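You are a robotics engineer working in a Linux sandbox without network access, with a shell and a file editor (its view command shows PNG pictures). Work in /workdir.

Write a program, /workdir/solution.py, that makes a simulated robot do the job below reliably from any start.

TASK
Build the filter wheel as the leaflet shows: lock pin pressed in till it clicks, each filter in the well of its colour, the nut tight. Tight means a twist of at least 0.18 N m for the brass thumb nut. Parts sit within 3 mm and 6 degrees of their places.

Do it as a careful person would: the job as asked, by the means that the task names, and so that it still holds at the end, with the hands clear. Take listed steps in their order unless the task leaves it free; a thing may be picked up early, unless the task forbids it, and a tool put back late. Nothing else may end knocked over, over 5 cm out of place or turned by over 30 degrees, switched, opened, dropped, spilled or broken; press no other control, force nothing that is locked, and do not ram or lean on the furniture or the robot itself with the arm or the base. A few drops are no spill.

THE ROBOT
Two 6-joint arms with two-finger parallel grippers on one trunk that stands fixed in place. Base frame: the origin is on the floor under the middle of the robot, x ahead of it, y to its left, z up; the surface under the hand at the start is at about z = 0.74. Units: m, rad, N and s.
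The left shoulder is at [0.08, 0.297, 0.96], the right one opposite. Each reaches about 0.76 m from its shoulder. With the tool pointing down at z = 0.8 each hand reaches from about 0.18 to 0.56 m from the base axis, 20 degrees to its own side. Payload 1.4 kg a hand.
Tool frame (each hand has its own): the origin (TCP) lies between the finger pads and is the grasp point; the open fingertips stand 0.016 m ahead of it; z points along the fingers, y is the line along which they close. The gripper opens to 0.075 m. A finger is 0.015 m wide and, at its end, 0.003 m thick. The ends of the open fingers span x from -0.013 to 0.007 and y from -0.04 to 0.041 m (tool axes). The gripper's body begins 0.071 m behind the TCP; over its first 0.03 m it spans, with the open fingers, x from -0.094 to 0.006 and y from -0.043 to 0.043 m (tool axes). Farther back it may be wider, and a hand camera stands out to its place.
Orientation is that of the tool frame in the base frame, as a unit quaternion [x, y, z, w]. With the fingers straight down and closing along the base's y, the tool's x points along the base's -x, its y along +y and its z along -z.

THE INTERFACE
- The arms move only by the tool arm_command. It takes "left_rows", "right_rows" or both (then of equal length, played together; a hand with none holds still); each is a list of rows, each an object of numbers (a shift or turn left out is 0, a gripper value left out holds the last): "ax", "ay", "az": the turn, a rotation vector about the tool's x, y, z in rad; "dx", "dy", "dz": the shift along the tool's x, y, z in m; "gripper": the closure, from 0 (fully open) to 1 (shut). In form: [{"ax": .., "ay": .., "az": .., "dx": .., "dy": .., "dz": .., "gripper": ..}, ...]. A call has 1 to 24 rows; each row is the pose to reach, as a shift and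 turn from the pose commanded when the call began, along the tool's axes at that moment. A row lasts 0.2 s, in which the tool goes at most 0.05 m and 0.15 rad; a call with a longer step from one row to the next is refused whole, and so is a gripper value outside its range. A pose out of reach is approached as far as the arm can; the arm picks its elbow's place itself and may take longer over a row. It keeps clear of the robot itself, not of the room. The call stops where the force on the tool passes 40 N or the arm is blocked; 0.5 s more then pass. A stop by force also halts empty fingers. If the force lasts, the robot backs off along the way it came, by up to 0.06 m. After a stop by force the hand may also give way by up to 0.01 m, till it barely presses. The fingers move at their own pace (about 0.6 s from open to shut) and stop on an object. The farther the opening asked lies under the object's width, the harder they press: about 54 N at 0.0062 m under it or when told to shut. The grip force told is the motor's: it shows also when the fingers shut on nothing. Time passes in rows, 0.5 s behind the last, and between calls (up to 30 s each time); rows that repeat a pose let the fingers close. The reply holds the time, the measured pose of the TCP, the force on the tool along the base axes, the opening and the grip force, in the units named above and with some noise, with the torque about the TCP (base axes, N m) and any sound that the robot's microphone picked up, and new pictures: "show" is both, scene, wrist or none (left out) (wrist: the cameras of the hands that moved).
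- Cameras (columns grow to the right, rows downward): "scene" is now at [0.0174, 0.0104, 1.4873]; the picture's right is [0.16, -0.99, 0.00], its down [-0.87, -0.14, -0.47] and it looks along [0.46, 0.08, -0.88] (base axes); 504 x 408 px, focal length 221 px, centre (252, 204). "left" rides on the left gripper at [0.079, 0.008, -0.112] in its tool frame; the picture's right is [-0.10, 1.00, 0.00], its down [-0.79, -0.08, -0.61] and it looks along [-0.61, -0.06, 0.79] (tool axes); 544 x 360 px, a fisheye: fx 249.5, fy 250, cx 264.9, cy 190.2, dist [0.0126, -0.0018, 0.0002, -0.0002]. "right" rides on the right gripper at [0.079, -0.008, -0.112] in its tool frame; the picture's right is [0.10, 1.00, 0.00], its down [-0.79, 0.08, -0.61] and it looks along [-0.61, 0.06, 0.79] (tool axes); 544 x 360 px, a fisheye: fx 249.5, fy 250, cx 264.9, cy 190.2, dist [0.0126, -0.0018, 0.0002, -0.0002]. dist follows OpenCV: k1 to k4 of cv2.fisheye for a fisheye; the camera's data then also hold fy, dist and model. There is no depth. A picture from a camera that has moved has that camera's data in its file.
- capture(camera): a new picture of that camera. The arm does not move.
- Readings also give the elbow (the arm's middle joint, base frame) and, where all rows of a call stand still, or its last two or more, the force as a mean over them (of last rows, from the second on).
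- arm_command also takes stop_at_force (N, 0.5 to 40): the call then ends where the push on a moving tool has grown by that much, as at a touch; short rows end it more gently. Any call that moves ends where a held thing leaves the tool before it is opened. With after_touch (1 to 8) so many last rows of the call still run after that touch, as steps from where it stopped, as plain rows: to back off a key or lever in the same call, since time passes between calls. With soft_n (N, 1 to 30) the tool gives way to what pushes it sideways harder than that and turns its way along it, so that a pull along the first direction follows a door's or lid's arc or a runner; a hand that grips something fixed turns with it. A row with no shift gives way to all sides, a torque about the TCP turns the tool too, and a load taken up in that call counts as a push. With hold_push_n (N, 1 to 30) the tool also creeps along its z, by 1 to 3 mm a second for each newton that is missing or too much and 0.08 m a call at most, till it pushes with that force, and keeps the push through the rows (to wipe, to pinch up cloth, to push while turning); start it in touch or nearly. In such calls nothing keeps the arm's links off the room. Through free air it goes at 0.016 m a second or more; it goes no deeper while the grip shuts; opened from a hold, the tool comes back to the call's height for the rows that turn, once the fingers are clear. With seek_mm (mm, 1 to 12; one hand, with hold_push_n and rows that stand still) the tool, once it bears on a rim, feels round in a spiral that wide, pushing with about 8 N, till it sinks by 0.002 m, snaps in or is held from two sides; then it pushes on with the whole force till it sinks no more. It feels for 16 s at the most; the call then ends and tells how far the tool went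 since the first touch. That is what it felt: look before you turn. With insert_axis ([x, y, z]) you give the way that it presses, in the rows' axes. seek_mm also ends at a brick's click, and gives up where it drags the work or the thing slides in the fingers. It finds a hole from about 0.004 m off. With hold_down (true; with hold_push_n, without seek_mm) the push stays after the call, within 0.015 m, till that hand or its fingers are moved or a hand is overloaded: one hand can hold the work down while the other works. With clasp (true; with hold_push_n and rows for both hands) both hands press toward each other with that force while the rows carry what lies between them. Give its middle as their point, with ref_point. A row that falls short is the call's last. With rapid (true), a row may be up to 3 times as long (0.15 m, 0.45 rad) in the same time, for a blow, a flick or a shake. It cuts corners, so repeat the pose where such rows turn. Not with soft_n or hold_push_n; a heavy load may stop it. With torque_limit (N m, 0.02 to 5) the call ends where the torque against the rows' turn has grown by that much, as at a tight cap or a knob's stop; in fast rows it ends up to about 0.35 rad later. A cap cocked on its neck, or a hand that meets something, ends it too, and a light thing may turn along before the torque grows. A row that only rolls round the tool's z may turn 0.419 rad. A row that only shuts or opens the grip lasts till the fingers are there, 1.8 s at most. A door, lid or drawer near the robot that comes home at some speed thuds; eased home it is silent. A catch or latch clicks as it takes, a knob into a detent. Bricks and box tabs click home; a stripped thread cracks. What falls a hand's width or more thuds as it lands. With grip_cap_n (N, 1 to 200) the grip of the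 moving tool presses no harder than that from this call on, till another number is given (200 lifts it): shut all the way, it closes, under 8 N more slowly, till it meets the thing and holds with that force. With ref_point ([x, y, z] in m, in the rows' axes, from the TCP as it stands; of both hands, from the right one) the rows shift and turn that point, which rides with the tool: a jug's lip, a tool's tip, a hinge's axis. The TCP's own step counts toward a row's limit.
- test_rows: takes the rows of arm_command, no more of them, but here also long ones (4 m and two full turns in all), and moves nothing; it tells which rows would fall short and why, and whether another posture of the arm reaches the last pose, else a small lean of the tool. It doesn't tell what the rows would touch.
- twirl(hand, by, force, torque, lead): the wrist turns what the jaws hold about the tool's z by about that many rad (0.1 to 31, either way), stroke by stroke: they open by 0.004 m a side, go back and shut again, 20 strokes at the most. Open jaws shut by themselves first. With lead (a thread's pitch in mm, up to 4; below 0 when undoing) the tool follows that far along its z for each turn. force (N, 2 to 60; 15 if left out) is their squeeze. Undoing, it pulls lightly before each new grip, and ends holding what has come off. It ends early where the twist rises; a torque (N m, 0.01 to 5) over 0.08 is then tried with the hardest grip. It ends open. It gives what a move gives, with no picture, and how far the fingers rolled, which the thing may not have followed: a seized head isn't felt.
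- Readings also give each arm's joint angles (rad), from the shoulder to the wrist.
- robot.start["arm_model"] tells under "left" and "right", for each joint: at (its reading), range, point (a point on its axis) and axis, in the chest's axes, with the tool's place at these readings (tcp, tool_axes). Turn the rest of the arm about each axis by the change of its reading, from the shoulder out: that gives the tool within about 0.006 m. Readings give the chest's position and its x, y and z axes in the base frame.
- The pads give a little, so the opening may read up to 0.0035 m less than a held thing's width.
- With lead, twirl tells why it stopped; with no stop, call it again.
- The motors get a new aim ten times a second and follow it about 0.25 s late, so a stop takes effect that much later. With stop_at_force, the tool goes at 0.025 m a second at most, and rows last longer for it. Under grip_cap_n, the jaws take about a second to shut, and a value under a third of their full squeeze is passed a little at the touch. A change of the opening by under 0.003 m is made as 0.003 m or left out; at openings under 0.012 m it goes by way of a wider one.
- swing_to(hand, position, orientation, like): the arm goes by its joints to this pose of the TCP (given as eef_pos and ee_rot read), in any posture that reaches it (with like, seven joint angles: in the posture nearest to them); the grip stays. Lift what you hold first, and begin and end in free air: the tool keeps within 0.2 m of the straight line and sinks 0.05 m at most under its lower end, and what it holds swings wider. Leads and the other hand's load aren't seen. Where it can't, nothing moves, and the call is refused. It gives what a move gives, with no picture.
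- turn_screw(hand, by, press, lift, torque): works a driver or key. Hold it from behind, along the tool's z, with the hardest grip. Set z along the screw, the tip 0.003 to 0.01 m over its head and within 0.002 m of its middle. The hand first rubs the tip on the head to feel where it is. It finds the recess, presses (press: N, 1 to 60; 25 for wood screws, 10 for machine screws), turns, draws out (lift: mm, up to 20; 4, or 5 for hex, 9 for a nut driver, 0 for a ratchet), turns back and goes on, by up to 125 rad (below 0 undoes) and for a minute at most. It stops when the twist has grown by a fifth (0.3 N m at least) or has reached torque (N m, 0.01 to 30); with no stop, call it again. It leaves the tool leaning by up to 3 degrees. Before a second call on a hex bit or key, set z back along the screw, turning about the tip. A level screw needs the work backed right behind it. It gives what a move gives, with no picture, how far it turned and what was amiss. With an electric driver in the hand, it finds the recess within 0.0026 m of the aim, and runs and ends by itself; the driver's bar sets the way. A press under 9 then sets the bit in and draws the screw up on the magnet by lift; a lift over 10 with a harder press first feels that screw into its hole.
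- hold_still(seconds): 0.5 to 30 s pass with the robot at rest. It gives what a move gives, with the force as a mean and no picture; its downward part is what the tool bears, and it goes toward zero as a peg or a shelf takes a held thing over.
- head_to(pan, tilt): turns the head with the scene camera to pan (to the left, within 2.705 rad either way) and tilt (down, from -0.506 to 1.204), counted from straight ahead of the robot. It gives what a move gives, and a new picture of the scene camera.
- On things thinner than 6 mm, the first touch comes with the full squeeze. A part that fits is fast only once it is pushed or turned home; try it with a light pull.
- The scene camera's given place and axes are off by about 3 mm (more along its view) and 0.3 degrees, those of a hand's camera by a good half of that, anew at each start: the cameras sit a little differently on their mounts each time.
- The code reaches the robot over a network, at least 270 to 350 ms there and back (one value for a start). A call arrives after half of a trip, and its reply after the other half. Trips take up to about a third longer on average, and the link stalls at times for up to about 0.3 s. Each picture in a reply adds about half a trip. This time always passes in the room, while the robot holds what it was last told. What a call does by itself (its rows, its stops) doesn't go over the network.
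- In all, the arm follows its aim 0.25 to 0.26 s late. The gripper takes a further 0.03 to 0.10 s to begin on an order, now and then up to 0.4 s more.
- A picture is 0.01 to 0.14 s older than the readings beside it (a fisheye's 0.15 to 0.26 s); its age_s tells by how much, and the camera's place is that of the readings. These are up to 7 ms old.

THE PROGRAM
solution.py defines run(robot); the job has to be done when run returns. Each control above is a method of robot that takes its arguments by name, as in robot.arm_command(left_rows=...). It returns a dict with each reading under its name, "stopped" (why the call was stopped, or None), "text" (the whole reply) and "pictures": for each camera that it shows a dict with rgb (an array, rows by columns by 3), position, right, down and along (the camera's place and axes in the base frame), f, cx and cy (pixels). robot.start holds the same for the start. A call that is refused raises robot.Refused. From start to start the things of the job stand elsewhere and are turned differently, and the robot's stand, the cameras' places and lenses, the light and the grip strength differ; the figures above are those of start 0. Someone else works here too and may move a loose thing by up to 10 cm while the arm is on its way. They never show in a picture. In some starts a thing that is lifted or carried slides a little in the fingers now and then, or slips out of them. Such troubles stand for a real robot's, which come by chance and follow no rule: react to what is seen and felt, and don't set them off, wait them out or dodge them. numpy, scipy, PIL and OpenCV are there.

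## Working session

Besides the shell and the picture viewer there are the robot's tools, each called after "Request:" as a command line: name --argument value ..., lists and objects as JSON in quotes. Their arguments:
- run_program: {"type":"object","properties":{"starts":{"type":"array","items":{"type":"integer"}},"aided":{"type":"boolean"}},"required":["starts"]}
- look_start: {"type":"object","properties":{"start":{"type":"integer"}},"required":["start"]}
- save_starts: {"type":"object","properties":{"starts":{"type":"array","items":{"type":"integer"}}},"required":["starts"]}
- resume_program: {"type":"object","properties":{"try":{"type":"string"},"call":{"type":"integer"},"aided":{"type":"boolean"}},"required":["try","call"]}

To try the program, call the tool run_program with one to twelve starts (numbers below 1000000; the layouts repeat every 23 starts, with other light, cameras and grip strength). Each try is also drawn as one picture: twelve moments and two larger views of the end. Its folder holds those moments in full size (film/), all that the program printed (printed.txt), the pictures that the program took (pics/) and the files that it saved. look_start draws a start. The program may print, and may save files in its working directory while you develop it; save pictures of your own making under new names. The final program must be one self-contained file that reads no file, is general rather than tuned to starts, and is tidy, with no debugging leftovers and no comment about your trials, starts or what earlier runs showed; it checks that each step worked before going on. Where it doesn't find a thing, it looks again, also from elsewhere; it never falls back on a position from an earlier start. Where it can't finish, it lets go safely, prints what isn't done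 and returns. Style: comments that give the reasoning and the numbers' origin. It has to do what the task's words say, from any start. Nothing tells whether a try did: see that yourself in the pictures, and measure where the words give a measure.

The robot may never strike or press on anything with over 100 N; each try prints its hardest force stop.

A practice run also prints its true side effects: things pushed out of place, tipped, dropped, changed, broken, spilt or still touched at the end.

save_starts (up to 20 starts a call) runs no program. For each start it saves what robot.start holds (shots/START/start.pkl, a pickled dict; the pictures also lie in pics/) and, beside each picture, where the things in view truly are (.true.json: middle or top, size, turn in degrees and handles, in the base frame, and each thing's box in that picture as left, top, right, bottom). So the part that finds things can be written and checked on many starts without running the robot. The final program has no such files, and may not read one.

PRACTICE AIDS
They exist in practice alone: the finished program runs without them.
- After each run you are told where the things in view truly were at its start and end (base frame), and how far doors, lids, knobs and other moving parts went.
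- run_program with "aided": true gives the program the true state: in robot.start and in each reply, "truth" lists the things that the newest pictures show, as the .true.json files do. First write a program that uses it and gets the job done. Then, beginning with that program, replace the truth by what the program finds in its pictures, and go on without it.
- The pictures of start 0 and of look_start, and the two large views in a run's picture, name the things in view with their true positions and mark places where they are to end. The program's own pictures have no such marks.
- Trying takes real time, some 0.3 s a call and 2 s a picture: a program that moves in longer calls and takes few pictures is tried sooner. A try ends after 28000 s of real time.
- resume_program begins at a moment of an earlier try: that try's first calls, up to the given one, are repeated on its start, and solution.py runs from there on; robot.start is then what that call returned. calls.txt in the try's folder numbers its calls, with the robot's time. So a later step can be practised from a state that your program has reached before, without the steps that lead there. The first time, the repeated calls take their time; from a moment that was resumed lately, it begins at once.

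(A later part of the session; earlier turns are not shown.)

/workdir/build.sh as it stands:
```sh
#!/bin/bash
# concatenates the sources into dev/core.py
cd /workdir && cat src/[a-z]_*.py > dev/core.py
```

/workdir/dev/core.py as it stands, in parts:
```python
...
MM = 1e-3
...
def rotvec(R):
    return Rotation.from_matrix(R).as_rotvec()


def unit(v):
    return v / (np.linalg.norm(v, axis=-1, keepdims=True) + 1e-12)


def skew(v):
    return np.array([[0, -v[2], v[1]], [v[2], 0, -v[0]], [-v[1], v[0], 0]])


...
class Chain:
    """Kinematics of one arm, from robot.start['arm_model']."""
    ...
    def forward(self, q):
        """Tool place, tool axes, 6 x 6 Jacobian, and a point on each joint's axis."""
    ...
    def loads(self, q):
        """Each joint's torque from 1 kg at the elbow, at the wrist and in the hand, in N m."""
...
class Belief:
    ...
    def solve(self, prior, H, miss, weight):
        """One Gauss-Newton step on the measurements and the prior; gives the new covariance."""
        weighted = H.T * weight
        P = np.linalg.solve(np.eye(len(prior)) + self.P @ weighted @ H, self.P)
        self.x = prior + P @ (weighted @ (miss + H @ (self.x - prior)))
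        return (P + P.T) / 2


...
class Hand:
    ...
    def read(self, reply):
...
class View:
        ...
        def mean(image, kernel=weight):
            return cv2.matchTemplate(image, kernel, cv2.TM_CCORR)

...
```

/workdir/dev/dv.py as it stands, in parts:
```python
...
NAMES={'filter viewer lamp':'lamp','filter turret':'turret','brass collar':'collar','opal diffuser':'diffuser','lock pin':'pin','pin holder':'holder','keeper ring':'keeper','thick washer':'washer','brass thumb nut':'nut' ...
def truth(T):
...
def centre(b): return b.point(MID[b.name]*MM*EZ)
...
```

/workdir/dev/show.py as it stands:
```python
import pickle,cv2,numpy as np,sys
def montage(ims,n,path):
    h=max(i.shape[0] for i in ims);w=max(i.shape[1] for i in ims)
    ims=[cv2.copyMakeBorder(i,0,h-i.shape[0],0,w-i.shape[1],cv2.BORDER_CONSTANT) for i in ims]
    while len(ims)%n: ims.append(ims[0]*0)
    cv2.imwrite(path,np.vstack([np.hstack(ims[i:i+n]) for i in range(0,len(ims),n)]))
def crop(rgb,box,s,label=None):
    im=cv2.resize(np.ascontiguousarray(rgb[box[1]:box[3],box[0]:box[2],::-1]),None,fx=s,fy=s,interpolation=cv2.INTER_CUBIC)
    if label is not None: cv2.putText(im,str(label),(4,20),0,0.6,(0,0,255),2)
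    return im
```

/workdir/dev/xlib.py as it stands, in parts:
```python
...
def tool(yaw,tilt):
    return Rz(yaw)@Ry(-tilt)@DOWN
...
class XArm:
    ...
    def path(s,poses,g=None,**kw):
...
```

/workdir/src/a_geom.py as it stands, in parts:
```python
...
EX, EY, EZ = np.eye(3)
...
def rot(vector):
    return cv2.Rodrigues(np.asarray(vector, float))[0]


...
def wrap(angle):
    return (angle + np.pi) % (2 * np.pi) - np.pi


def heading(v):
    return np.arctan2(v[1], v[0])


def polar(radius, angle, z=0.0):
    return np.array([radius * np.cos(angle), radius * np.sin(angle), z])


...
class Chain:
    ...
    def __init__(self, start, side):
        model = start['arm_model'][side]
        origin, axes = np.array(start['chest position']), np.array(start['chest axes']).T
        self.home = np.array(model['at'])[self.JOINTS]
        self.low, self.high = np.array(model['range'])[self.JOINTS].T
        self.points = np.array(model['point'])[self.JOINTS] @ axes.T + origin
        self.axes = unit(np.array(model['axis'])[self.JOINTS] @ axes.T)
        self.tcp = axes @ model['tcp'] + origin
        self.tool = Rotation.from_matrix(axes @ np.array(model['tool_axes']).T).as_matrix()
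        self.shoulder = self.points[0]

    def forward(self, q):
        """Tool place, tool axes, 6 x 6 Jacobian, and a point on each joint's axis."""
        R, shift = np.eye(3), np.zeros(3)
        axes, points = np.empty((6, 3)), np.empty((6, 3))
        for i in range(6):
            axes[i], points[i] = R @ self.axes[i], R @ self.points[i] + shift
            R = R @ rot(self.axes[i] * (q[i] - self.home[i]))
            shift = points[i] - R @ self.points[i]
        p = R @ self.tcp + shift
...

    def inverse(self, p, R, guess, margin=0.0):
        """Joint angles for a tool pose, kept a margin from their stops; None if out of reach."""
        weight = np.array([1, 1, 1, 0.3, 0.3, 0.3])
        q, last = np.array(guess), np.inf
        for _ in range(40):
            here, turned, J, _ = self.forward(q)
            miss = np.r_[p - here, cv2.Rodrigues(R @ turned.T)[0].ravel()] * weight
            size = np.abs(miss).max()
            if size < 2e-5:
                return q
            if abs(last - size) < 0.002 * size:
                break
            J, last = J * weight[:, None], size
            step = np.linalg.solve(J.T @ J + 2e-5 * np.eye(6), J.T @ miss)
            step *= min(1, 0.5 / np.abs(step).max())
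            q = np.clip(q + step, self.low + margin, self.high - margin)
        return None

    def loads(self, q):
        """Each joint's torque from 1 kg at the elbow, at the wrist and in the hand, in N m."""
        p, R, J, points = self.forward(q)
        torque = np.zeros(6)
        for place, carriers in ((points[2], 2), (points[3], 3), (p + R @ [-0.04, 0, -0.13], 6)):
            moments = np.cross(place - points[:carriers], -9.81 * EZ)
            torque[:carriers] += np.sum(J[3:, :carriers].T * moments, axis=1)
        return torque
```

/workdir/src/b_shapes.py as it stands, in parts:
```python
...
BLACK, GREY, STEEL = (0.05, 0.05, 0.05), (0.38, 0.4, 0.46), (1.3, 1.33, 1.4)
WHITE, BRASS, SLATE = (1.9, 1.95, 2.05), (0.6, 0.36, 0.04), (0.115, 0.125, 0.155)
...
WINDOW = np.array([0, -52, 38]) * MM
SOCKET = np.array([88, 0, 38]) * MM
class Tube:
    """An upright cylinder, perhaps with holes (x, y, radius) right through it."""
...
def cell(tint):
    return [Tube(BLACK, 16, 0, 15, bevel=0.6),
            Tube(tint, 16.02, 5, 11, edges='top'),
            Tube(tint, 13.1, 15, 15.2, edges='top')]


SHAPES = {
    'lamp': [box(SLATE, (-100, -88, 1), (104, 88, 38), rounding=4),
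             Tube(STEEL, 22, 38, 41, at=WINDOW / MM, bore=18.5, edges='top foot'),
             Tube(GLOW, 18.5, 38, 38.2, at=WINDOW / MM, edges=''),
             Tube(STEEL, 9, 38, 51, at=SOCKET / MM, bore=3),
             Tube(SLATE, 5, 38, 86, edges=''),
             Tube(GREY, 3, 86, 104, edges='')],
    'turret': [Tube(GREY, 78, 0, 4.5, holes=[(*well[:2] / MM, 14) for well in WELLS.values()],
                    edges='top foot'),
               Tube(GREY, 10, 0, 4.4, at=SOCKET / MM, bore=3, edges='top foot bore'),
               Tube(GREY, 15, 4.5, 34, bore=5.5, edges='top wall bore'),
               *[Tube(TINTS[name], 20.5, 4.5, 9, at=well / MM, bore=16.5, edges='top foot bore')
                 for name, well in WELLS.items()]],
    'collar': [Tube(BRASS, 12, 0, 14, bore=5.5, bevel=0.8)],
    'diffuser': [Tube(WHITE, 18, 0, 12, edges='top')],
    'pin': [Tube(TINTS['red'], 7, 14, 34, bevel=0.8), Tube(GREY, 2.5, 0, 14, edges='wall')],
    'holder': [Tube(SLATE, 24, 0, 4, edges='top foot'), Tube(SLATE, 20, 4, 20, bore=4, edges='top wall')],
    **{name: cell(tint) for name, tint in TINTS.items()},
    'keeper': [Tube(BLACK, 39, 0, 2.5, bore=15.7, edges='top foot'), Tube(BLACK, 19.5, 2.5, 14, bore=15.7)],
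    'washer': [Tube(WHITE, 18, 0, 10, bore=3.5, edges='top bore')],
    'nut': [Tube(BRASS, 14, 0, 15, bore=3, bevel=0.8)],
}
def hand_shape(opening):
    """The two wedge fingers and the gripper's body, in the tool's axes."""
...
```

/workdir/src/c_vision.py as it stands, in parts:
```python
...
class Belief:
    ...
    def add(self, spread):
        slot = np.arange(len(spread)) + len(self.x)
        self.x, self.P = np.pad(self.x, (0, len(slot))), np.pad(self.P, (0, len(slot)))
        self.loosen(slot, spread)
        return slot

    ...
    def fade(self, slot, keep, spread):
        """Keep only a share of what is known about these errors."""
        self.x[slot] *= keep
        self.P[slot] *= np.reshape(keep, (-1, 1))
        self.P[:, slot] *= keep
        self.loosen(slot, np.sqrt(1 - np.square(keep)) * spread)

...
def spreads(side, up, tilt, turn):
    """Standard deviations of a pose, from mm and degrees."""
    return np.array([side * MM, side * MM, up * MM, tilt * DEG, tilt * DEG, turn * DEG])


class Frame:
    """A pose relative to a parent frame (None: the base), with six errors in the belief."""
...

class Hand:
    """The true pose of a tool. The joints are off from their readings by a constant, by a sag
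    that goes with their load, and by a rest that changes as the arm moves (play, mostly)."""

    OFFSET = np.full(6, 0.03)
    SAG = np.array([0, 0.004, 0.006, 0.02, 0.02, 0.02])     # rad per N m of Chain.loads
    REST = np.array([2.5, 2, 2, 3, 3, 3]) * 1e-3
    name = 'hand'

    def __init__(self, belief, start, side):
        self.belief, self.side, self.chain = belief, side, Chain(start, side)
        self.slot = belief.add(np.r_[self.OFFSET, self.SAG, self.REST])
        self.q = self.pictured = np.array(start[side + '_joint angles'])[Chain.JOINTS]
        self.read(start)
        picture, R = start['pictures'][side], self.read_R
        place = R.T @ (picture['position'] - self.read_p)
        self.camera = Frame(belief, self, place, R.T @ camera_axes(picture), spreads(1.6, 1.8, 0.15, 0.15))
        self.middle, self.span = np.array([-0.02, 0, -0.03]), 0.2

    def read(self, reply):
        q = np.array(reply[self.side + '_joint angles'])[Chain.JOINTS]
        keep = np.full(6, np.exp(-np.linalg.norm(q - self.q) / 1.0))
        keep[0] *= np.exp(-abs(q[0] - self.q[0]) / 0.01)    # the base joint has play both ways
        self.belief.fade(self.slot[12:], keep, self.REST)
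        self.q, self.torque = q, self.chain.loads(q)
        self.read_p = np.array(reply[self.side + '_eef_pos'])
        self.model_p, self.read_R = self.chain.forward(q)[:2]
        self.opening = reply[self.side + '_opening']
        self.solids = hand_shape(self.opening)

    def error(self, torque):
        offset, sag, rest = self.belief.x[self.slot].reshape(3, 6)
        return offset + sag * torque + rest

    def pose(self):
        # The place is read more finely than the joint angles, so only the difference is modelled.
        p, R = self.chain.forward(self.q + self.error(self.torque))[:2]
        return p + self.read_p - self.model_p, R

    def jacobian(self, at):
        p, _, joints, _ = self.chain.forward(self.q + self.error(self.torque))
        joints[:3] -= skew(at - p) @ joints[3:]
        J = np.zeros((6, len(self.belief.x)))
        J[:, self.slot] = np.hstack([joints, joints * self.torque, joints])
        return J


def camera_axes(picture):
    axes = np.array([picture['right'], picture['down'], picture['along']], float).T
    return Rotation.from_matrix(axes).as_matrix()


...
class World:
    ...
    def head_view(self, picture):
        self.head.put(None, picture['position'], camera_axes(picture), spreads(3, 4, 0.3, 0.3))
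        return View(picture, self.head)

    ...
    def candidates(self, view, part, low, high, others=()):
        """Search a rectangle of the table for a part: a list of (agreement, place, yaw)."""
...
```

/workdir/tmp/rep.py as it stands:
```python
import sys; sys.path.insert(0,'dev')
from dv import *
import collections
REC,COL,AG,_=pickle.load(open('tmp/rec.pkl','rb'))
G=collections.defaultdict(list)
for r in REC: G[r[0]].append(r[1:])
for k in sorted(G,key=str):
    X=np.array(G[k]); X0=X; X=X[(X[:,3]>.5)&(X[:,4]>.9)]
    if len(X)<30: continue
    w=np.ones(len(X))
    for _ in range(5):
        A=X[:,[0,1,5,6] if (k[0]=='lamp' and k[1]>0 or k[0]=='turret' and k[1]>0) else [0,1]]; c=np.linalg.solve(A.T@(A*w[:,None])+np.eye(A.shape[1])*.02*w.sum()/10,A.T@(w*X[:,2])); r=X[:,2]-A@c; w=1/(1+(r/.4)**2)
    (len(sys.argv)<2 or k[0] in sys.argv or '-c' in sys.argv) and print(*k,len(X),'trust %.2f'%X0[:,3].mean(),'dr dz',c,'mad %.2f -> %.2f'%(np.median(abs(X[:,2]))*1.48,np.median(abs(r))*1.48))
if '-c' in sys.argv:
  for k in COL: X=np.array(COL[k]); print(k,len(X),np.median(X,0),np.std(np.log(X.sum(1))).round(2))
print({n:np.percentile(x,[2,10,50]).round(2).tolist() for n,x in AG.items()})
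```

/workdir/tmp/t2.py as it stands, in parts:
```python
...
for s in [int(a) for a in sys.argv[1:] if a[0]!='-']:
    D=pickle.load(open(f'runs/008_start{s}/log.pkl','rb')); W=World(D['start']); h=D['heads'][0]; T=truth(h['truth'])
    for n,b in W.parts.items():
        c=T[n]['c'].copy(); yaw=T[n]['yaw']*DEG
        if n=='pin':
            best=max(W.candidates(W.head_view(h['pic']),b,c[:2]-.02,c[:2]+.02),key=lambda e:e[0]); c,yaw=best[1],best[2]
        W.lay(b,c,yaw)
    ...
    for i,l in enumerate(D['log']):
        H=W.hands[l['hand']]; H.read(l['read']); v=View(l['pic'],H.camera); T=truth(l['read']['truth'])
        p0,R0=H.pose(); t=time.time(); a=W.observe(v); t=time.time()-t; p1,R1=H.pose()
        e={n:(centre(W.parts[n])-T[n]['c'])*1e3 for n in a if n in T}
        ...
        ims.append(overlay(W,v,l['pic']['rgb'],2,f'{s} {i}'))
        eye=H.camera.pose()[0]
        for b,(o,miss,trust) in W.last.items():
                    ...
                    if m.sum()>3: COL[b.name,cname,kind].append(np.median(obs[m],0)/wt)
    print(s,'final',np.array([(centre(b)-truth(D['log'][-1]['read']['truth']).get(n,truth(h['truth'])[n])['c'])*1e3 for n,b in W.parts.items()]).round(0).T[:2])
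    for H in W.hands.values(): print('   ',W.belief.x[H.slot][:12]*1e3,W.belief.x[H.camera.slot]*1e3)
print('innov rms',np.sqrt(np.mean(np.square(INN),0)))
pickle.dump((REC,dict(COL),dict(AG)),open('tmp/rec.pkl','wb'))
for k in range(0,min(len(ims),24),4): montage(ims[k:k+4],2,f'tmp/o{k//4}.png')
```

View /workdir/tmp/a.png

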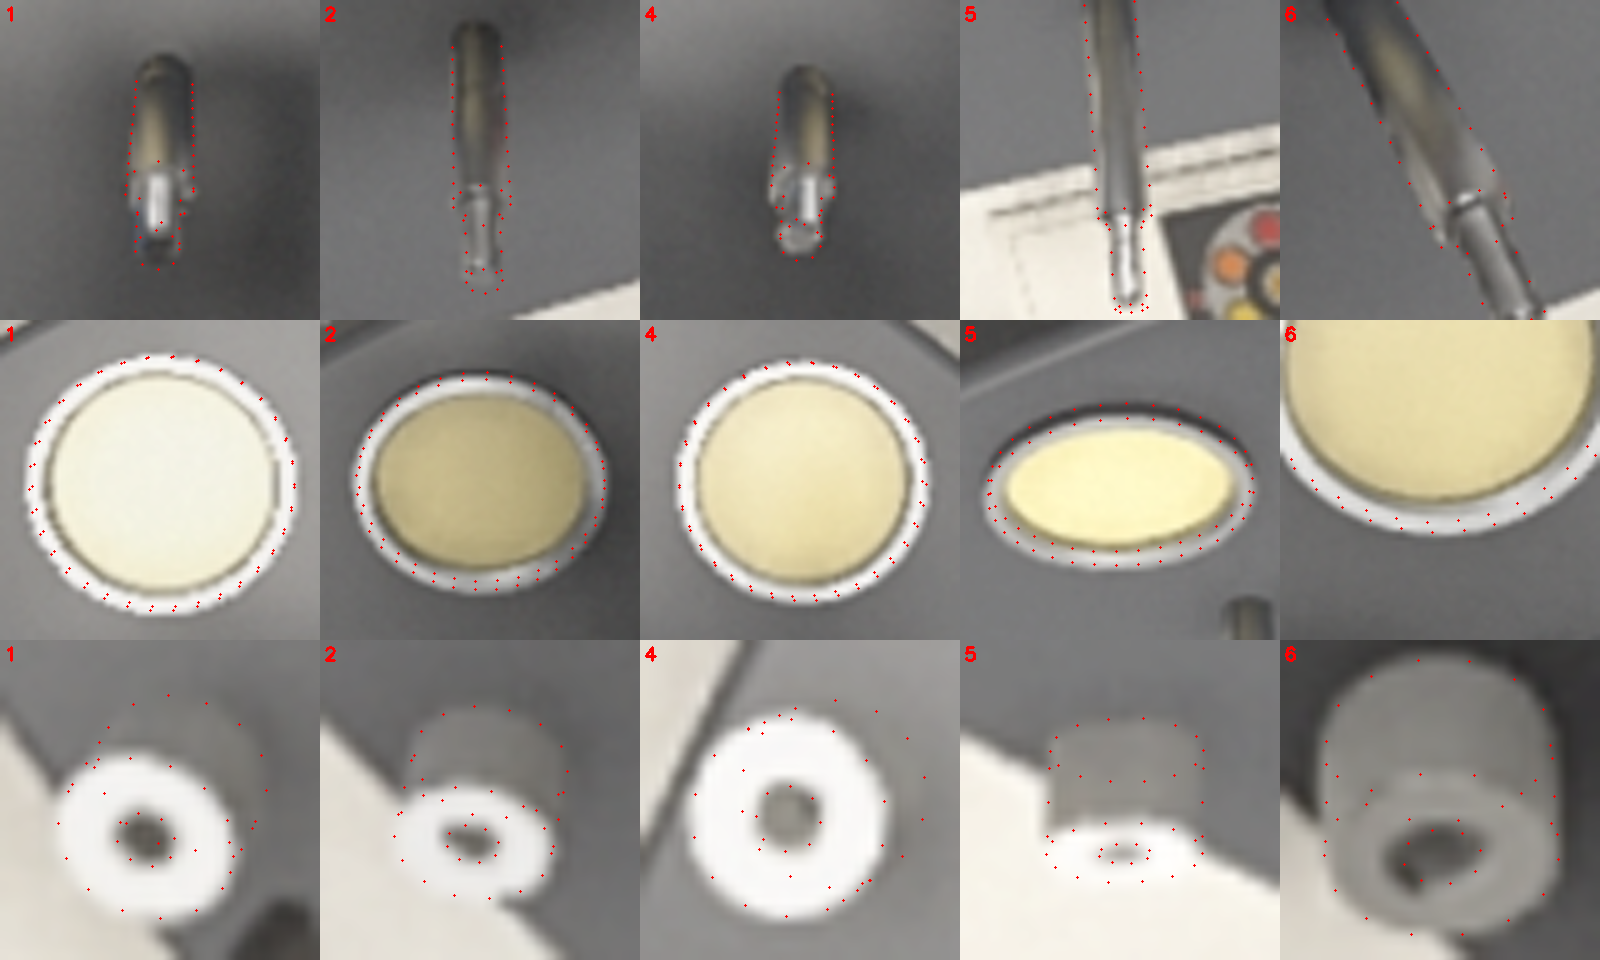

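```bash
cd /workdir && export OMP_NUM_THREADS=1; python - <<'E'
s=open('src/b_shapes.py').read()
s=s.replace("Tube(STEEL, 22, 38, 41, at=WINDOW / MM, bore=18.5, edges='top foot')","Tube(STEEL, 22.1, 38, 41, at=WINDOW / MM, bore=18.5, edges='top')")
s=s.replace("Tube(STEEL, 9, 38, 51, at=SOCKET / MM, bore=3)","Tube(WHITE, 8.85, 38, 51, at=SOCKET / MM, bore=3.1, edges='top wall bore')")
s=s.replace("Tube(GREY, 78, 0, 4.5,","Tube(GREY, 78, 0.4, 4.2,").replace("Tube(GREY, 10, 0, 4.4, at=SOCKET / MM, bore=3, edges='top foot bore')","Tube(GREY, 10.5, 0.4, 4.1, at=SOCKET / MM, bore=3.5, edges='top foot')")
s=s.replace("Tube(GREY, 15, 4.5, 34","Tube(GREY, 15, 4.2, 34").replace("20.5, 4.5, 9, at","20.4, 4.2, 9, at")
s=s.replace("Tube(BRASS, 12, 0, 14, bore=5.5, bevel=0.8)","Tube(BRASS, 12, 0, 14, bore=5.5, bevel=0.3, edges='top foot wall')")
s=s.replace("Tube(WHITE, 18, 0, 12,","Tube(WHITE, 17.8, 0, 12,").replace("Tube(WHITE, 18, 0, 10, bore=3.5","Tube(WHITE, 17.85, 0, 10, bore=3.4")
s=s.replace("Tube(SLATE, 24, 0, 4, edges='top foot'), Tube(SLATE, 20, 4, 20","Tube(SLATE, 24, 0, 2.5, edges='top foot'), Tube(SLATE, 20, 2.5, 20")
s=s.replace("Tube(BLACK, 39, 0, 2.5, bore=15.7, edges='top foot'), Tube(BLACK, 19.5, 2.5, 14, bore=15.7)","Tube(BLACK, 39.1, 0, 2, bore=15.5, edges='top foot'), Tube(BLACK, 19.5, 2, 14, bore=15.5)")
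s=s.replace("Tube(BRASS, 14, 0, 15, bore=3, bevel=0.8)","Tube(BRASS, 14.1, 0, 15, bore=3.1, bevel=0.3)")
open('src/b_shapes.py','w').write(s)
E
./build.sh; python tmp/t3.py 1 2 3 4 5 6 7 8; python tmp/rep.py lamp nut collar diffuser washer keeper pin cell | cut -c1-150
cat > tmp/em2.py <<'E'
import sys; sys.path.insert(0,'dev')
from dv import *
P=pickle.load(open('tmp/rec.pkl','rb'))[3]
keys=sorted({(p['s'],p['side']) for p in P})
def fit(name,feat,prior,rest,show=False):
    Z=[];XS=[];RES=[]; ll=0
    for k in keys:
        V=[p for p in P if (p['s'],p['side'])==k]; mp,mR=V[-1]['mount']; Fs=[];ys=[];Cs=[];Js=[]
        x=np.zeros(len(prior))
        for it in range(2):
          Fs=[];ys=[];Cs=[];Js=[]
          for v in V:
            ch=v['chain']; q=v['q']; p0=ch.forward(q)[0]; dq=x[:6]
            p,R,Jm,pts=ch.forward(q+dq); c=p+R@mp; Jc=Jm.copy(); Jc[:3]-=skew(c-p)@Jm[3:]
            y=np.r_[v['cam'][0]-(c+v['read_p']-p0),rotvec(v['cam'][1]@(R@mR).T)]+Jc@dq
            Fs.append(feat(v,q,c,R,Jc,pts)); ys.append(y); Cs.append(v['cov']+Jc@np.diag(np.square(rest))@Jc.T+np.diag([.0002**2]*3+[0]*3)); Js.append(Jc)
          A=sum(F.T@np.linalg.solve(C,F) for F,C in zip(Fs,Cs))+np.diag(prior**-2.); x=np.linalg.solve(A,sum(F.T@np.linalg.solve(C,y) for F,C,y in zip(Fs,Cs,ys)))
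        r=[y-F@x for F,y in zip(Fs,ys)]; RES+=[np.r_[a,np.linalg.solve(J,a)] for a,J in zip(r,Js)]; XS.append(x)
        ll+=sum(a@np.linalg.solve(C,a)+np.linalg.slogdet(C)[1] for a,C in zip(r,Cs))+np.sum((x/prior)**2)+np.linalg.slogdet(A)[1]+2*np.log(prior).sum()
    RES=np.array(RES)*1e3; XS=np.array(XS)*1e3
    print(name,'nll %.0f'%(ll/2),'res',np.median(abs(RES),0)*1.48)
    if show: print(' mean',XS.mean(0)); print(' sd',XS.std(0))
    return XS,RES
def mount(R): return np.kron(np.eye(2),R)
def base(c,pts): M=np.eye(6); M[:3,3:]=-skew(c-pts[0]); return M
def links(v,q,pts): return np.vstack([np.c_[unit(pts[2]-pts[1]),unit(pts[3]-pts[2])],np.zeros((3,2))])
rest=np.array([2.5,1.5,1.5,2,2,2])*1e-3
O=np.full(6,.03); M=np.r_[[.0005]*3,[.002]*3]; S=np.array([1e-6,.004,.006,.02,.02,.02])
if __name__=='__main__':
  fit('off',lambda v,q,c,R,J,pts:np.hstack([J,mount(R)]),np.r_[O,M],rest)
  fit('sag',lambda v,q,c,R,J,pts:np.hstack([J,mount(R),J*v['chain'].loads(q)]),np.r_[O,M,S],rest,1)
  fit('gain',lambda v,q,c,R,J,pts:np.hstack([J,mount(R),J*(q-[0,.8,1.2,1,1.57,0])]),np.r_[O,M,[.02]*6],rest,1)
  fit('sag+gain',lambda v,q,c,R,J,pts:np.hstack([J,mount(R),J*v['chain'].loads(q),J*(q-[0,.8,1.2,1,1.57,0])]),np.r_[O,M,S,[.01]*6],rest,1)
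  fit('sag+base',lambda v,q,c,R,J,pts:np.hstack([J,mount(R),J*v['chain'].loads(q),base(c,pts)]),np.r_[O,M,S,[.003]*3,[.01]*3],rest,1)
  fit('sag+links',lambda v,q,c,R,J,pts:np.hstack([J,mount(R),J*v['chain'].loads(q),links(v,q,pts)]),np.r_[O,M,S,[.003]*2],rest,1)
  fit('sag+sin',lambda v,q,c,R,J,pts:np.hstack([J,mount(R),J*v['chain'].loads(q),J*np.sin(q),J*np.cos(q)]),np.r_[O,M,S,[.01]*12],rest,1)
E
python tmp/em2.py
```

```text
cell 0 foot 2085 trust 0.98 dr dz [-0.1  0.1] mad 0.26 -> 0.17
cell 0 top 3437 trust 0.98 dr dz [ 0.19 -0.36] mad 0.27 -> 0.31
cell 0 wall 870 trust 0.98 dr dz [-0.13 -0.  ] mad 0.26 -> 0.28
cell 1 top 2354 trust 0.94 dr dz [-0.21 -0.  ] mad 0.40 -> 0.33
cell 2 top 4164 trust 0.99 dr dz [-0.05 -0.09] mad 0.30 -> 0.30
collar 0 foot 208 trust 0.99 dr dz [ 0.   -0.03] mad 0.20 -> 0.20
collar 0 top 375 trust 0.82 dr dz [ 0.11 -0.05] mad 0.35 -> 0.35
collar 0 wall 139 trust 0.97 dr dz [ 0.05 -0.  ] mad 0.28 -> 0.28
diffuser 0 top 728 trust 1.00 dr dz [-0.14 -0.15] mad 0.32 -> 0.28
keeper 0 foot 848 trust 1.00 dr dz [-0.04  0.27] mad 0.21 -> 0.14
keeper 0 top 1858 trust 1.00 dr dz [ 0.25 -0.31] mad 0.31 -> 0.26
keeper 1 bore 379 trust 0.50 dr dz [-0.09 -0.44] mad 0.27 -> 0.19
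lamp 0 0 401 trust 0.89 dr dz [-0.01  0.29] mad 0.30 -> 0.23
lamp 0 1 389 trust 0.66 dr dz [0.   0.38] mad 0.75 -> 0.65
lamp 0 10 30 trust 0.96 dr dz [ 0.03 -0.  ] mad 0.24 -> 0.25
lamp 0 11 68 trust 0.95 dr dz [ 0.23 -0.  ] mad 0.29 -> 0.24
lamp 0 2 166 trust 0.90 dr dz [-0.03  0.2 ] mad 0.26 -> 0.21
lamp 0 3 618 trust 0.93 dr dz [-0.01 -0.04] mad 0.19 -> 0.18
lamp 0 4 177 trust 0.92 dr dz [-0.14 -0.07] mad 0.39 -> 0.34
lamp 0 5 384 trust 0.83 dr dz [-0.05  0.05] mad 0.12 -> 0.13
lamp 0 6 442 trust 0.89 dr dz [0.08 0.58] mad 0.36 -> 0.17
lamp 0 7 559 trust 0.71 dr dz [-0.02 -0.1 ] mad 0.29 -> 0.28
lamp 0 9 50 trust 1.00 dr dz [ 0.21 -0.  ] mad 0.37 -> 0.23
lamp 1 top 650 trust 0.97 dr dz [ 0.09  0.16 -0.01 -0.09] mad 0.31 -> 0.29
lamp 3 bore 317 trust 1.00 dr dz [ 0.24 -0.23  0.15 -0.17] mad 0.48 -> 0.28
lamp 3 top 439 trust 0.99 dr dz [-0.01  0.2   0.12 -0.05] mad 0.25 -> 0.23
lamp 3 wall 155 trust 0.94 dr dz [-0.08 -0.    0.18  0.03] mad 0.42 -> 0.36
nut 0 bore 269 trust 0.89 dr dz [ 0.07 -0.03] mad 0.20 -> 0.21
nut 0 foot 214 trust 0.80 dr dz [-0.85 -1.45] mad 1.23 -> 0.81
nut 0 top 631 trust 0.81 dr dz [ 0.02 -0.21] mad 0.36 -> 0.30
nut 0 wall 207 trust 0.95 dr dz [0.1 0. ] mad 0.31 -> 0.30
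pin 0 foot 106 trust 0.87 dr dz [0.04 0.31] mad 0.47 -> 0.37
pin 0 top 123 trust 0.90 dr dz [-0.68 -0.09] mad 0.56 -> 0.29
pin 0 wall 165 trust 0.91 dr dz [ 0.07 -0.  ] mad 0.29 -> 0.29
pin 1 wall 84 trust 0.74 dr dz [0.35 0.  ] mad 0.81 -> 0.64
washer 0 bore 186 trust 1.00 dr dz [-0.02  0.05] mad 0.22 -> 0.23
washer 0 top 656 trust 1.00 dr dz [-0.05 -0.11] mad 0.24 -> 0.21
{'lamp': [0.64, 0.79, 0.89], 'turret': [0.53, 0.68, 0.76], 'collar': [0.28, 0.68, 0.88], 'pin': [0.52, 0.74, 0.87], 'holder': [0.78, 0.83, 0.96], 'pur
off nll -4934 res [1.02 1.97 1.06 4.78 4.47 2.11 5.61 3.96 7.83 5.33 4.77 4.26]
sag nll -5108 res [0.94 1.93 0.78 4.23 3.1  2.06 5.6  4.62 7.31 4.95 4.8  4.2 ]
 mean [  0.32  -3.33 -12.37   3.5    3.57 -11.69  -0.08   0.01  -0.41  -0.15  -2.54  -0.06   0.     0.48   1.99   9.11   9.49   0.12]
 sd [10.11 32.59 41.72 40.65 20.78 39.99  1.61  0.85  0.61  1.19  3.49  1.77  0.    1.24  3.58  5.11  7.37  0.37]
gain nll -5435 res [0.77 1.19 0.9  4.57 3.28 3.6  2.75 4.26 7.07 5.5  4.81 4.35]
 mean [  0.08   1.01  -1.35   4.35   3.74 -11.59  -0.13   0.01  -0.27  -0.13  -2.48  -0.06   0.42   1.01  -5.26  -7.81  -5.58  -1.74]
 sd [ 9.69 23.   36.54 42.18 20.77 39.96  1.15  0.8   0.67  1.23  3.04  1.68 15.76  9.87  6.54  3.9   4.74  3.39]
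sag+gain nll -5497 res [0.74 1.23 0.73 4.58 2.99 3.42 2.78 3.93 6.75 4.89 4.76 4.28]
 mean [  0.09  -3.55 -12.85   3.55   3.6  -11.59  -0.05   0.01  -0.31  -0.14  -2.38  -0.05   0.     0.46   2.18   6.66   9.07   0.13   0.29  -0.89  -1.62  -2.69  -1.38  -1.77]
 sd [ 9.68 17.87 44.19 41.84 20.79 39.93  1.28  0.79  0.64  1.19  3.33  1.67  0.    1.59  3.51  6.86  6.43  0.42 15.02 14.25  6.03  6.04  1.16  3.03]
sag+base nll -7030 res [0.54 0.76 0.34 1.51 2.02 1.94 2.54 2.49 4.28 3.54 1.55 1.74]
 mean [  0.29   9.23  -9.9   -0.52   0.99 -11.6   -0.02   0.13  -0.39  -0.17  -1.89  -0.29   0.     0.34   2.37   8.61   3.89   0.03   0.71   0.42   0.34   0.49 -13.43   0.06]
 sd [ 6.11  8.17 12.75 35.53 21.22 42.23  0.22  0.21  0.25  0.66  0.77  0.49  0.    0.56  1.72  3.1   1.77  0.08  7.36  2.1   1.86  2.25  3.33  0.68]
sag+links nll -5261 res [0.96 1.94 0.74 4.23 2.94 2.   5.63 3.97 6.7  4.9  4.79 4.32]
 mean [  0.34  -1.22 -12.7    2.5    3.65 -11.64  -0.16   0.01  -0.38  -0.14  -2.37  -0.05   0.     0.34   2.04   9.76   9.81   0.12   0.22  -0.38]
 sd [10.16 28.69 40.93 35.11 20.79 39.96  0.83  0.85  0.43  1.11  1.79  1.76  0.    1.39  4.77  5.48  5.82  0.37  1.85  2.2 ]
sag+sin nll -5517 res [0.71 1.18 0.71 4.49 3.08 3.08 2.67 3.99 6.5  4.82 4.73 3.85]
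 mean [  2.18  -3.51 -13.61   2.33   3.35  -8.19  -0.06   0.    -0.31  -0.17  -2.34  -0.03   0.     0.45   2.15   6.87   8.99   0.13   0.18  -0.48   0.05  -0.32   0.37  -2.17  -2.16   0.6    1.65   3.04
   1.38  -3.48]
 sd [ 6.16 18.1  41.77 35.53 18.81 39.15  1.27  0.77  0.65  1.1   3.28  1.6   0.    1.75  3.83  6.17  6.56  0.41 15.49 14.17  5.42  3.73  2.09  2.78  5.66  7.96  6.97  8.87  1.15  9.32]
```

```bash
cd /workdir && export OMP_NUM_THREADS=1; cat > tmp/em3.py <<'E'
import sys; sys.path.insert(0,'tmp')
from em2 import *
S=np.array([1e-6,.002,.003,.01,.01,1e-6])
X,R=fit('sag+base',lambda v,q,c,R,J,pts:np.hstack([J,mount(R),J*v['chain'].loads(q),base(c,pts)]),np.r_[O,M,S,[.02]*3,[.03]*2,1e-6],rest,1)
np.set_printoptions(precision=1)
for k,x in zip(keys,X): print(k[0],k[1][0],x[:6],x[13:17],x[18:23])
st=pickle.load(open('runs/008_start3/log.pkl','rb'))['start']
print(st['chest position'],st['chest axes']); print(st['arm_model']['left'])
for s in range(1,9):
    st=pickle.load(open(f'runs/008_start{s}/log.pkl','rb'))['start']; print(st['chest position'],st['chest axes'][0],st['arm_model']['left']['point'][0],st['arm_model']['left']['axis'][0])
E
python tmp/em3.py
```

```text
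sag+base nll -7000 res [0.52 0.77 0.37 1.55 1.96 1.97 2.37 2.41 4.46 3.69 1.55 1.75]
 mean [  0.41   9.7   -7.41  -0.38   0.93 -11.53  -0.02   0.13  -0.41  -0.18  -1.94  -0.29   0.     0.35   1.84   8.29   0.96   0.     0.74   0.46   0.29   0.58 -13.98   0.  ]
 sd [ 6.72  7.21 10.29 36.5  21.28 42.32  0.28  0.2   0.29  0.66  0.93  0.46  0.    0.49  1.09  2.71  0.47  0.    7.67  2.16  2.36  2.34  3.41  0.  ]
1 l [ -5.4  13.7  -8.6  32.6 -26.   -6.7] [ 0.1  1.3 12.   1.4] [  7.5   2.4  -0.2   5.7 -12.1]
1 r [  2.7   5.4  -4.7 -42.7  14.4 -30.1] [0.7 1.6 7.4 1.7] [ -8.4   2.5   2.8  -0.9 -12.5]
2 l [ -9.6  11.6   0.2  -8.9 -27.5 -13.2] [0.3 1.  9.9 1.6] [ -0.    1.2   1.1  -0.  -17.5]
2 r [  6.6  22.7 -37.9  68.1  23.7 -48.8] [-0.4  4.   6.7  0.6] [12.3  1.8 -4.6  2.2 -9.1]
3 l [ -6.6   8.3 -12.2  12.4 -29.6  12. ] [0.5 1.6 6.3 0.8] [  1.4   2.7  -3.3   2.4 -17.9]
3 r [  6.9  12.1 -14.2  -7.8  18.6 -14. ] [0.4 2.4 3.6 0.3] [ -1.8   0.7  -0.5  -0.9 -17.2]
4 l [  4.6  -4.3   6.8 -37.5  19.1 -79.8] [ 1.9 -0.4  5.   0.7] [ -8.3  -3.5   1.1  -4.1 -17.1]
4 r [  5.7  -4.4   9.3 -51.4  22.8   4.1] [0.8 2.3 8.2 0.8] [ -6.8   0.8   2.9   3.2 -13.3]
5 l [ 14.9  12.4 -11.2  67.1  37.8 -62.3] [-0.1  3.2 11.4  1.1] [ 16.9  -3.5  -3.3   3.1 -16.9]
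5 r [ -4.8  12.8 -13.8  57.7  -8.  -18.1] [-0.1  3.5 10.4  0.6] [ 14.7   0.9  -2.   -0.7 -11.5]
6 l [  1.1  20.4  -2.8 -13.4   3.5   5.4] [-0.   1.4 12.1  1.9] [ -1.    0.7   3.6  -1.7 -16.4]
6 r [ -6.2  11.9 -11.7 -18.3 -11.6  63.3] [0.4 2.  6.5 0.5] [ -4.9  -3.    0.5   1.7 -14.8]
7 l [ 6.9 11.  -1.9 -9.7 22.3  5.1] [ 0.5  0.2 10.1  1.1] [ -2.2  -1.1   0.8   0.3 -15.6]
7 r [  1.7  13.6  -6.8 -15.2  -5.1 -44.5] [0.4 1.4 8.8 0.4] [ -2.1   0.1   1.8  -1.1 -16. ]
8 l [ -7.2   3.3  -4.2 -16.1 -22.8  90. ] [ 0.4  1.8 10.4  0.7] [-2.5  4.2  1.6  1.2 -9. ]
8 r [ -4.7   4.6  -4.7 -23.  -16.6 -46.8] [0.2 2.3 3.9 1. ] [-3.   0.4  2.4 -1.3 -6.6]
[-0.0, 0.0, 0.9601] [[1.0, -0.0004, 0.0], [0.0004, 1.0, 0.0], [0.0, 0.0, 1.0]]
{'at': [0.66619, 0.0925, 0.0, 1.51809, 1.52681, 1.56416, 0.66323], 'range': [[-2.58309, 3.01942], [-1.53589, 2.05949], [0.0, 0.0], [0.03491, 3.05433], [-1.53589, 1.53589], [0.03491, 3.10669], [-2.05949, 2.05949]], 'point': [[0.06, 0.3, -0.0409], [0.0757, 0.2876, 0.0], [0.0757, 0.2876, 0.0], [0.0949, 0.2725, 0.2629], [0.2892, 0.1198, 0.3131], [0.3205, 0.0952, 0.2392], [0.2895, 0.1193, 0.2038]], 'axis': [[0.0, 0.0, -1.0], [0.618, 0.7861, 0.0], [0.0, 0.0, 0.0], [0.618, 0.7861, 0.0], [0.618, 0.7861, 0.0], [0.7861, -0.618, 0.0042], [0.0008, 0.0078, 1.0]], 'slides': [False, False, False, False, False, False, False], 'tcp': [0.2453, 0.1184, 0.0728], 'tool_axes': [[-1.0, 0.0031, 0.0007], [0.0031, 1.0, -0.0078], [-0.0008, -0.0078, -1.0]]}
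[-0.0, -0.0, 0.96] [1.0, -0.0004, 0.0] [0.06, 0.3, -0.0409] [0.0, 0.0, -1.0]
[-0.0002, 0.0001, 0.96] [1.0, -0.0004, 0.0] [0.06, 0.3, -0.0409] [0.0, 0.0, -1.0]
[-0.0, 0.0, 0.9601] [1.0, -0.0004, 0.0] [0.06, 0.3, -0.0409] [0.0, 0.0, -1.0]
[0.0, -0.0, 0.9599] [1.0, -0.0004, 0.0] [0.06, 0.3, -0.0409] [0.0, 0.0, -1.0]
[-0.0001, -0.0002, 0.9599] [1.0, -0.0004, 0.0] [0.06, 0.3, -0.0409] [0.0, 0.0, -1.0]
[-0.0001, 0.0003, 0.9601] [1.0, 0.0, 0.0] [0.06, 0.3, -0.0409] [0.0, 0.0, -1.0]
[-0.0002, -0.0, 0.9599] [1.0, -0.0004, 0.0] [0.06, 0.3, -0.0409] [0.0, 0.0, -1.0]
[-0.0001, 0.0002, 0.96] [1.0, -0.0004, 0.0] [0.06, 0.3, -0.0409] [0.0, 0.0, -1.0]
```

```bash
cd /workdir && export OMP_NUM_THREADS=1; python - <<'E'
s=open('src/c_vision.py').read()
a=s.index('class Hand:'); b=s.index('def camera_axes')
s=s[:a]+'''class Hand:
    """The true pose of a tool. The arm's mount is off a little, and each joint is off from its
    reading by a constant, by a sag that goes with its load, and by a rest that changes as the
    arm moves (play, mostly)."""

    OFFSET = np.array([12, 18, 18, 45, 30, 50]) * 1e-3      # the 2 to 6 degrees sit in the wrist
    SAG = np.array([0, 0.4, 1.8, 8, 1, 0]) * 1e-3           # rad per N m of Chain.loads
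    REST = np.array([2.5, 1.5, 2.5, 2.5, 1.5, 1.5]) * 1e-3
    name = 'hand'

    def __init__(self, belief, start, side):
        self.belief, self.side, self.chain = belief, side, Chain(start, side)
        self.slot = belief.add(np.r_[self.OFFSET, 0.5 * self.SAG + 5e-4, self.REST])
        self.mount = Frame(belief, None, self.chain.shoulder, np.eye(3),
                           np.array([10 * MM, 4 * MM, 4 * MM, 0.005, 0.015, 0]))
        self.q = np.array(start[side + '_joint angles'])[Chain.JOINTS]
        self.read(start)
        picture, R = start['pictures'][side], self.read_R
        place = R.T @ (picture['position'] - self.read_p)
        self.camera = Frame(belief, self, place, R.T @ camera_axes(picture), spreads(1.6, 1.8, 0.15, 0.15))
        self.middle, self.span = np.array([-0.02, 0, -0.03]), 0.2

    def read(self, reply):
        q = np.array(reply[self.side + '_joint angles'])[Chain.JOINTS]
        keep = np.full(6, np.exp(-np.linalg.norm(q - self.q) / 1.0))
        keep[0] *= np.exp(-abs(q[0] - self.q[0]) / 0.01)    # the base joint has play both ways
        self.belief.fade(self.slot[12:], keep, self.REST)
        self.q, self.torque = q, self.chain.loads(q)
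        self.read_p = np.array(reply[self.side + '_eef_pos'])
        self.model_p, self.read_R = self.chain.forward(q)[:2]
        self.opening = reply[self.side + '_opening']
        self.solids = hand_shape(self.opening)

    def error(self, torque):
        offset, sag, rest = self.belief.x[self.slot].reshape(3, 6)
        return offset + (self.SAG + sag) * torque + rest

    def pose(self):
        # The place is read more finely than the joint angles, so only the difference is modelled.
        p, R = self.chain.forward(self.q + self.error(self.torque))[:2]
        origin, axes = self.mount.pose()
        return origin + axes @ (p + self.read_p - self.model_p - self.chain.shoulder), axes @ R

    def jacobian(self, at):
        joints = self.chain.forward(self.q + self.error(self.torque))[2]
        joints[:3] -= skew(at - self.pose()[0]) @ joints[3:]
        J = self.mount.jacobian(at)
        J[:, self.slot] = np.hstack([joints, joints * self.torque, joints])
        return J


'''+s[b:]
open('src/c_vision.py','w').write(s)
s=open('src/b_shapes.py').read()
s=s.replace("Tube(BLACK, 16, 0, 15, bevel=0.6)","Tube(BLACK, 15.95, 0, 14.8, bevel=0.3)").replace("Tube(tint, 16.02, 5, 11,","Tube(tint, 15.96, 5, 10.8,").replace("Tube(tint, 13.1, 15, 15.2,","Tube(tint, 13.05, 14.8, 15.1,")
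s=s.replace("Tube(BRASS, 14.1, 0, 15, bore=3.1, bevel=0.3)","Tube(BRASS, 14.1, 0, 15, bore=3.1, bevel=0.3, edges='top wall bore')")
s=s.replace("(-100, -88, 1)","(-100, -88, 1.4)").replace("Tube(WHITE, 17.8, 0, 12,","Tube(WHITE, 17.7, 0, 11.9,")
open('src/b_shapes.py','w').write(s)
s=open('tmp/t2.py').read()
s=s.replace("best=max(W.candidates(W.head_view(h['pic']),b,c[:2]-.02,c[:2]+.02),key=lambda e:e[0]); c,yaw=best[1],best[2]","pass")
a=s.index("        eye=H.camera"); b=s.index("    print(s,'final'")
s=s[:a]+"        if l['tag'] in NAMES and NAMES[l['tag']] in e: ERR.append(e[NAMES[l['tag']]])\n"+s[b:]
s=s.replace("INN=[]","INN=[];ERR=[]").replace("    for H in W.hands.values(): print('   ',W.belief.x[H.slot][:12]*1e3,W.belief.x[H.camera.slot]*1e3)\n","")
s=s.replace("pickle.dump((REC,dict(COL),dict(AG)),open('tmp/rec.pkl','wb'))","print('target err',np.sqrt(np.mean(np.square(ERR),0)))")
s=s.replace("    print(s,'final',np.array([(centre(b)-truth(D['log'][-1]['read']['truth']).get(n,truth(h['truth'])[n])['c'])*1e3 for n,b in W.parts.items()]).round(0).T[:2])","    print(s,'final',*np.array([(centre(b)-TT[n]['c'])*1e3 for n,b in W.parts.items()]).round(0).T[:2].astype(int))")
s=s.replace("T=truth(h['truth'])\n","T=truth(h['truth']); TT=dict(T)\n").replace("T=truth(l['read']['truth'])\n","T=truth(l['read']['truth']); TT.update(T)\n")
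open('tmp/t2.py','w').write(s)
E
./build.sh; python tmp/t2.py 1 2 3 4 5 6 7 8
```

```text
1 final [-1 -2 -1 -1 -1 -1 -2 -1 -2 -1 34 -1 -2 -1 -1] [-1 -1 -1 -1  0 -1 -1 -1 -2 -1 40 -1  0 -1 -1]
2 final [-2 -3 -2 -1 -1 -2 -1 -1 -1 -1 -1 -1 -2 -1 -1] [ 0 -1  0  0  0  0 -1  0  0 -1  0  0 -1  0  0]
3 final [ 0  0  0 -1  0  0  0  0  0  0  1  0  0 -1  0] [ 0  0 -1  0 -1 -1  0  0 -1  0  0 -1  0  0 -1]
4 final [-1 -1 -1 -1 -2 -2  0 -1  0  0  0  0  0  0 -1] [1 1 1 2 1 1 1 1 1 1 0 1 1 1 1]
5 final [-1 -2 -1 -1 -1 -1 -1 17  0 -1  0 -1  0 -1 -1] [ 2  2  1  1  2  1  1 98  1  1  1  1  1  1  1]
6 final [ 1 13  0  0  0  1  1  2  1  1  1  2  1  1  1] [  1 -14   1   0   0   1   0  -1   0   0   0   1   1   0   0]
7 final [ 1  2  1  1  9  1  1  1 -1  0  1  0  0  0 -1] [ 1  1  1  2 -7  1  1  1  1  1  0  1  1  0  1]
8 final [ 0  0 -1  0 -2 -1  0  0  0  0  0  0  0  0  0] [ 0  1  1  0  0  0  0  0  0 -1  0  0  0  0  0]
innov rms [0.55 0.78 0.38 0.07 0.08 0.12]
target err [ 3.85 10.19  0.77]
```

```bash
cd /workdir && export OMP_NUM_THREADS=1; python - <<'E'
s=open('src/a_geom.py').read()
a=s.index('    def inverse('); b=s.index('    def loads(')
s=s[:a]+'''    def inverse(self, p, R):
        """Joint angles, elbow up, for a tool pose, and how far (rad) they are from a stop or from
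        a straight elbow; negative if the pose is out of reach.

        The arm is a base turn, three pitch joints in one plane, and a yaw and a roll joint whose
        axes meet. All is reckoned from a rest pose that has that plane along the base's x."""
        rest, tool, axes, points, wrist, in_tool = self.rest
        target = p + R @ in_tool - self.shoulder
        back = rot(-heading(target) * EZ)
        turn = back @ R @ tool.T
        roll_axis = turn @ axes[5]
        swivel = np.arcsin(np.clip(roll_axis[1] / np.cross(axes[4], axes[5])[1], -1, 1))
        dip = wrap(pitch(roll_axis) - pitch(axes[5]))
        roll = cv2.Rodrigues(rot(-swivel * axes[4]) @ rot(-dip * EY) @ turn)[0].ravel() @ axes[5]
        span = back @ target + self.shoulder - rot(dip * EY) @ (wrist - points[3]) - points[1]
        upper, fore = points[2] - points[1], points[3] - points[2]
        a, b, c = (np.hypot(v[0], v[2]) for v in (upper, fore, span))
        lift, drop = np.arccos(np.clip([(a * a + c * c - b * b) / (2 * a * c),
                                        (b * b + c * c - a * a) / (2 * b * c)], -1, 1))
        first, second = pitch(span) - lift - pitch(upper), pitch(span) + drop - pitch(fore)
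        q = rest + [heading(target) * axes[0, 2], first, second - first, dip - second, swivel, roll]
        bend = lift + drop - 0.15 if c < a + b else -0.15 - 10 * (c - a - b)
        return q, min(bend, np.min(q - self.low), np.min(self.high - q))

'''+s[b:]
s=s.replace('''        self.shoulder = self.points[0]
''','''        self.shoulder = self.points[0]
        rest = self.home.copy()
        rest[0] -= heading(np.cross(self.axes[1], EZ)) / self.axes[0, 2]
        rest[4] -= np.arcsin(self.axes[5] @ self.axes[3]) / (np.cross(self.axes[4], self.axes[5]) @ self.axes[3])
        rest[5] = 0
        p, R, J, points = self.forward(rest)
        axes = J[3:].T
        wrist = points[5] + axes[5] * (axes[5] @ (points[4] - points[5]))
        self.rest = rest, R, axes, points, wrist, R.T @ (wrist - p)
''')
s=s.replace('''def polar(''','''def pitch(v):
    return np.arctan2(v[0], v[2])


def polar(''')
open('src/a_geom.py','w').write(s)
E
./build.sh; cat > tmp/t5.py <<'E'
import sys; sys.path.insert(0,'dev')
from dv import *
rng=np.random.default_rng(0)
for s in (0,3,7):
  st=pickle.load(open(f'shots/{s}/start.pkl','rb'))
  for side in('left','right'):
    c=Chain(st,side); E=[]; t=time.time()
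    for i in range(200):
        q=np.array([0,.7,1.3,.6,1.57,0])+rng.uniform(-1,1,6)*[1,.5,.6,.7,.9,1.8]
        p,R=c.forward(q)[:2]; q2,m=c.inverse(p,R); p2,R2=c.forward(q2)[:2]; E.append([np.abs(q2-q).max(),np.linalg.norm(p2-p),np.linalg.norm(rotvec(R2@R.T))])
    print(np.percentile(E,95,axis=0)*1e3,time.time()-t)
E
python tmp/t5.py; grep -h -i "commanded" runs/007_start0/*.txt | head -3 | cut -c1-600; head -c 1500 runs/007_start0/calls.txt
```

```text
[0.07 0.01 0.01] 0.08328032493591309
[0.2  0.06 0.  ] 0.07041430473327637
[0.1  0.02 0.  ] 0.06896829605102539
[0.04 0.01 0.01] 0.07208609580993652
[0.11 0.03 0.01] 0.08030843734741211
[0.13 0.04 0.  ] 0.08072733879089355
0 stopped in row 14 (right hand): the force on the tool changed by as much as was asked; the commanded pose now lies on the row's line, as far along as the tool got [ 479.7 -331.   758.8] [-4.5, 0.7, 0.9] [0.0, -0.01, -0.02] [-0.07  0.97  1.29  0.88  1.57 -0.06]
stopped in row 14 (right hand): the force on the tool changed by as much as was asked; the commanded pose now lies on the row's line, as far along as the tool got
20 stopped in row 13 (right hand): the force on the tool changed by as much as was asked; the commanded pose now lies on the row's line, as far along as the tool got [ 540.2 -330.6  764.4] [0.5, -0.9, 0.5] [0.02, 0.0, 0.05] [-0.06  0.87  1.46  0.46  1.56 -0.06]
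1 1.5 s swing_to
2 3.0 s swing_to
3 4.4 s hold_still
4 4.8 s capture
5 6.6 s swing_to
6 7.9 s hold_still
7 8.3 s capture
8 9.8 s swing_to
9 11.6 s swing_to
10 13.1 s arm_command
11 16.8 s arm_command
12 17.2 s capture
13 19.0 s arm_command
14 20.3 s swing_to
15 21.8 s arm_command
16 25.2 s arm_command
17 25.6 s capture
18 27.4 s arm_command
19 28.6 s swing_to
20 30.0 s arm_command
21 33.3 s arm_command
22 33.7 s capture
23 35.6 s arm_command
24 36.7 s swing_to
25 38.2 s arm_command
26 41.5 s arm_command
27 41.8 s capture
28 43.6 s arm_command
29 44.7 s swing_to
30 46.1 s arm_command
31 49.2 s arm_command
32 49.6 s capture
33 51.4 s arm_command
34 52.5 s swing_to
35 54.0 s arm_command
36 57.8 s arm_command
37 58.2 s capture
38 60.0 s arm_command
39 61.1 s swing_to
40 62.5 s arm_command
41 66.4 s arm_command
42 66.7 s capture
43 68.6 s arm_command
44 69.7 s swing_to
45 71.2 s arm_command
46 74.3 s arm_command
47 74.7 s capture
48 76.6 s arm_command
```

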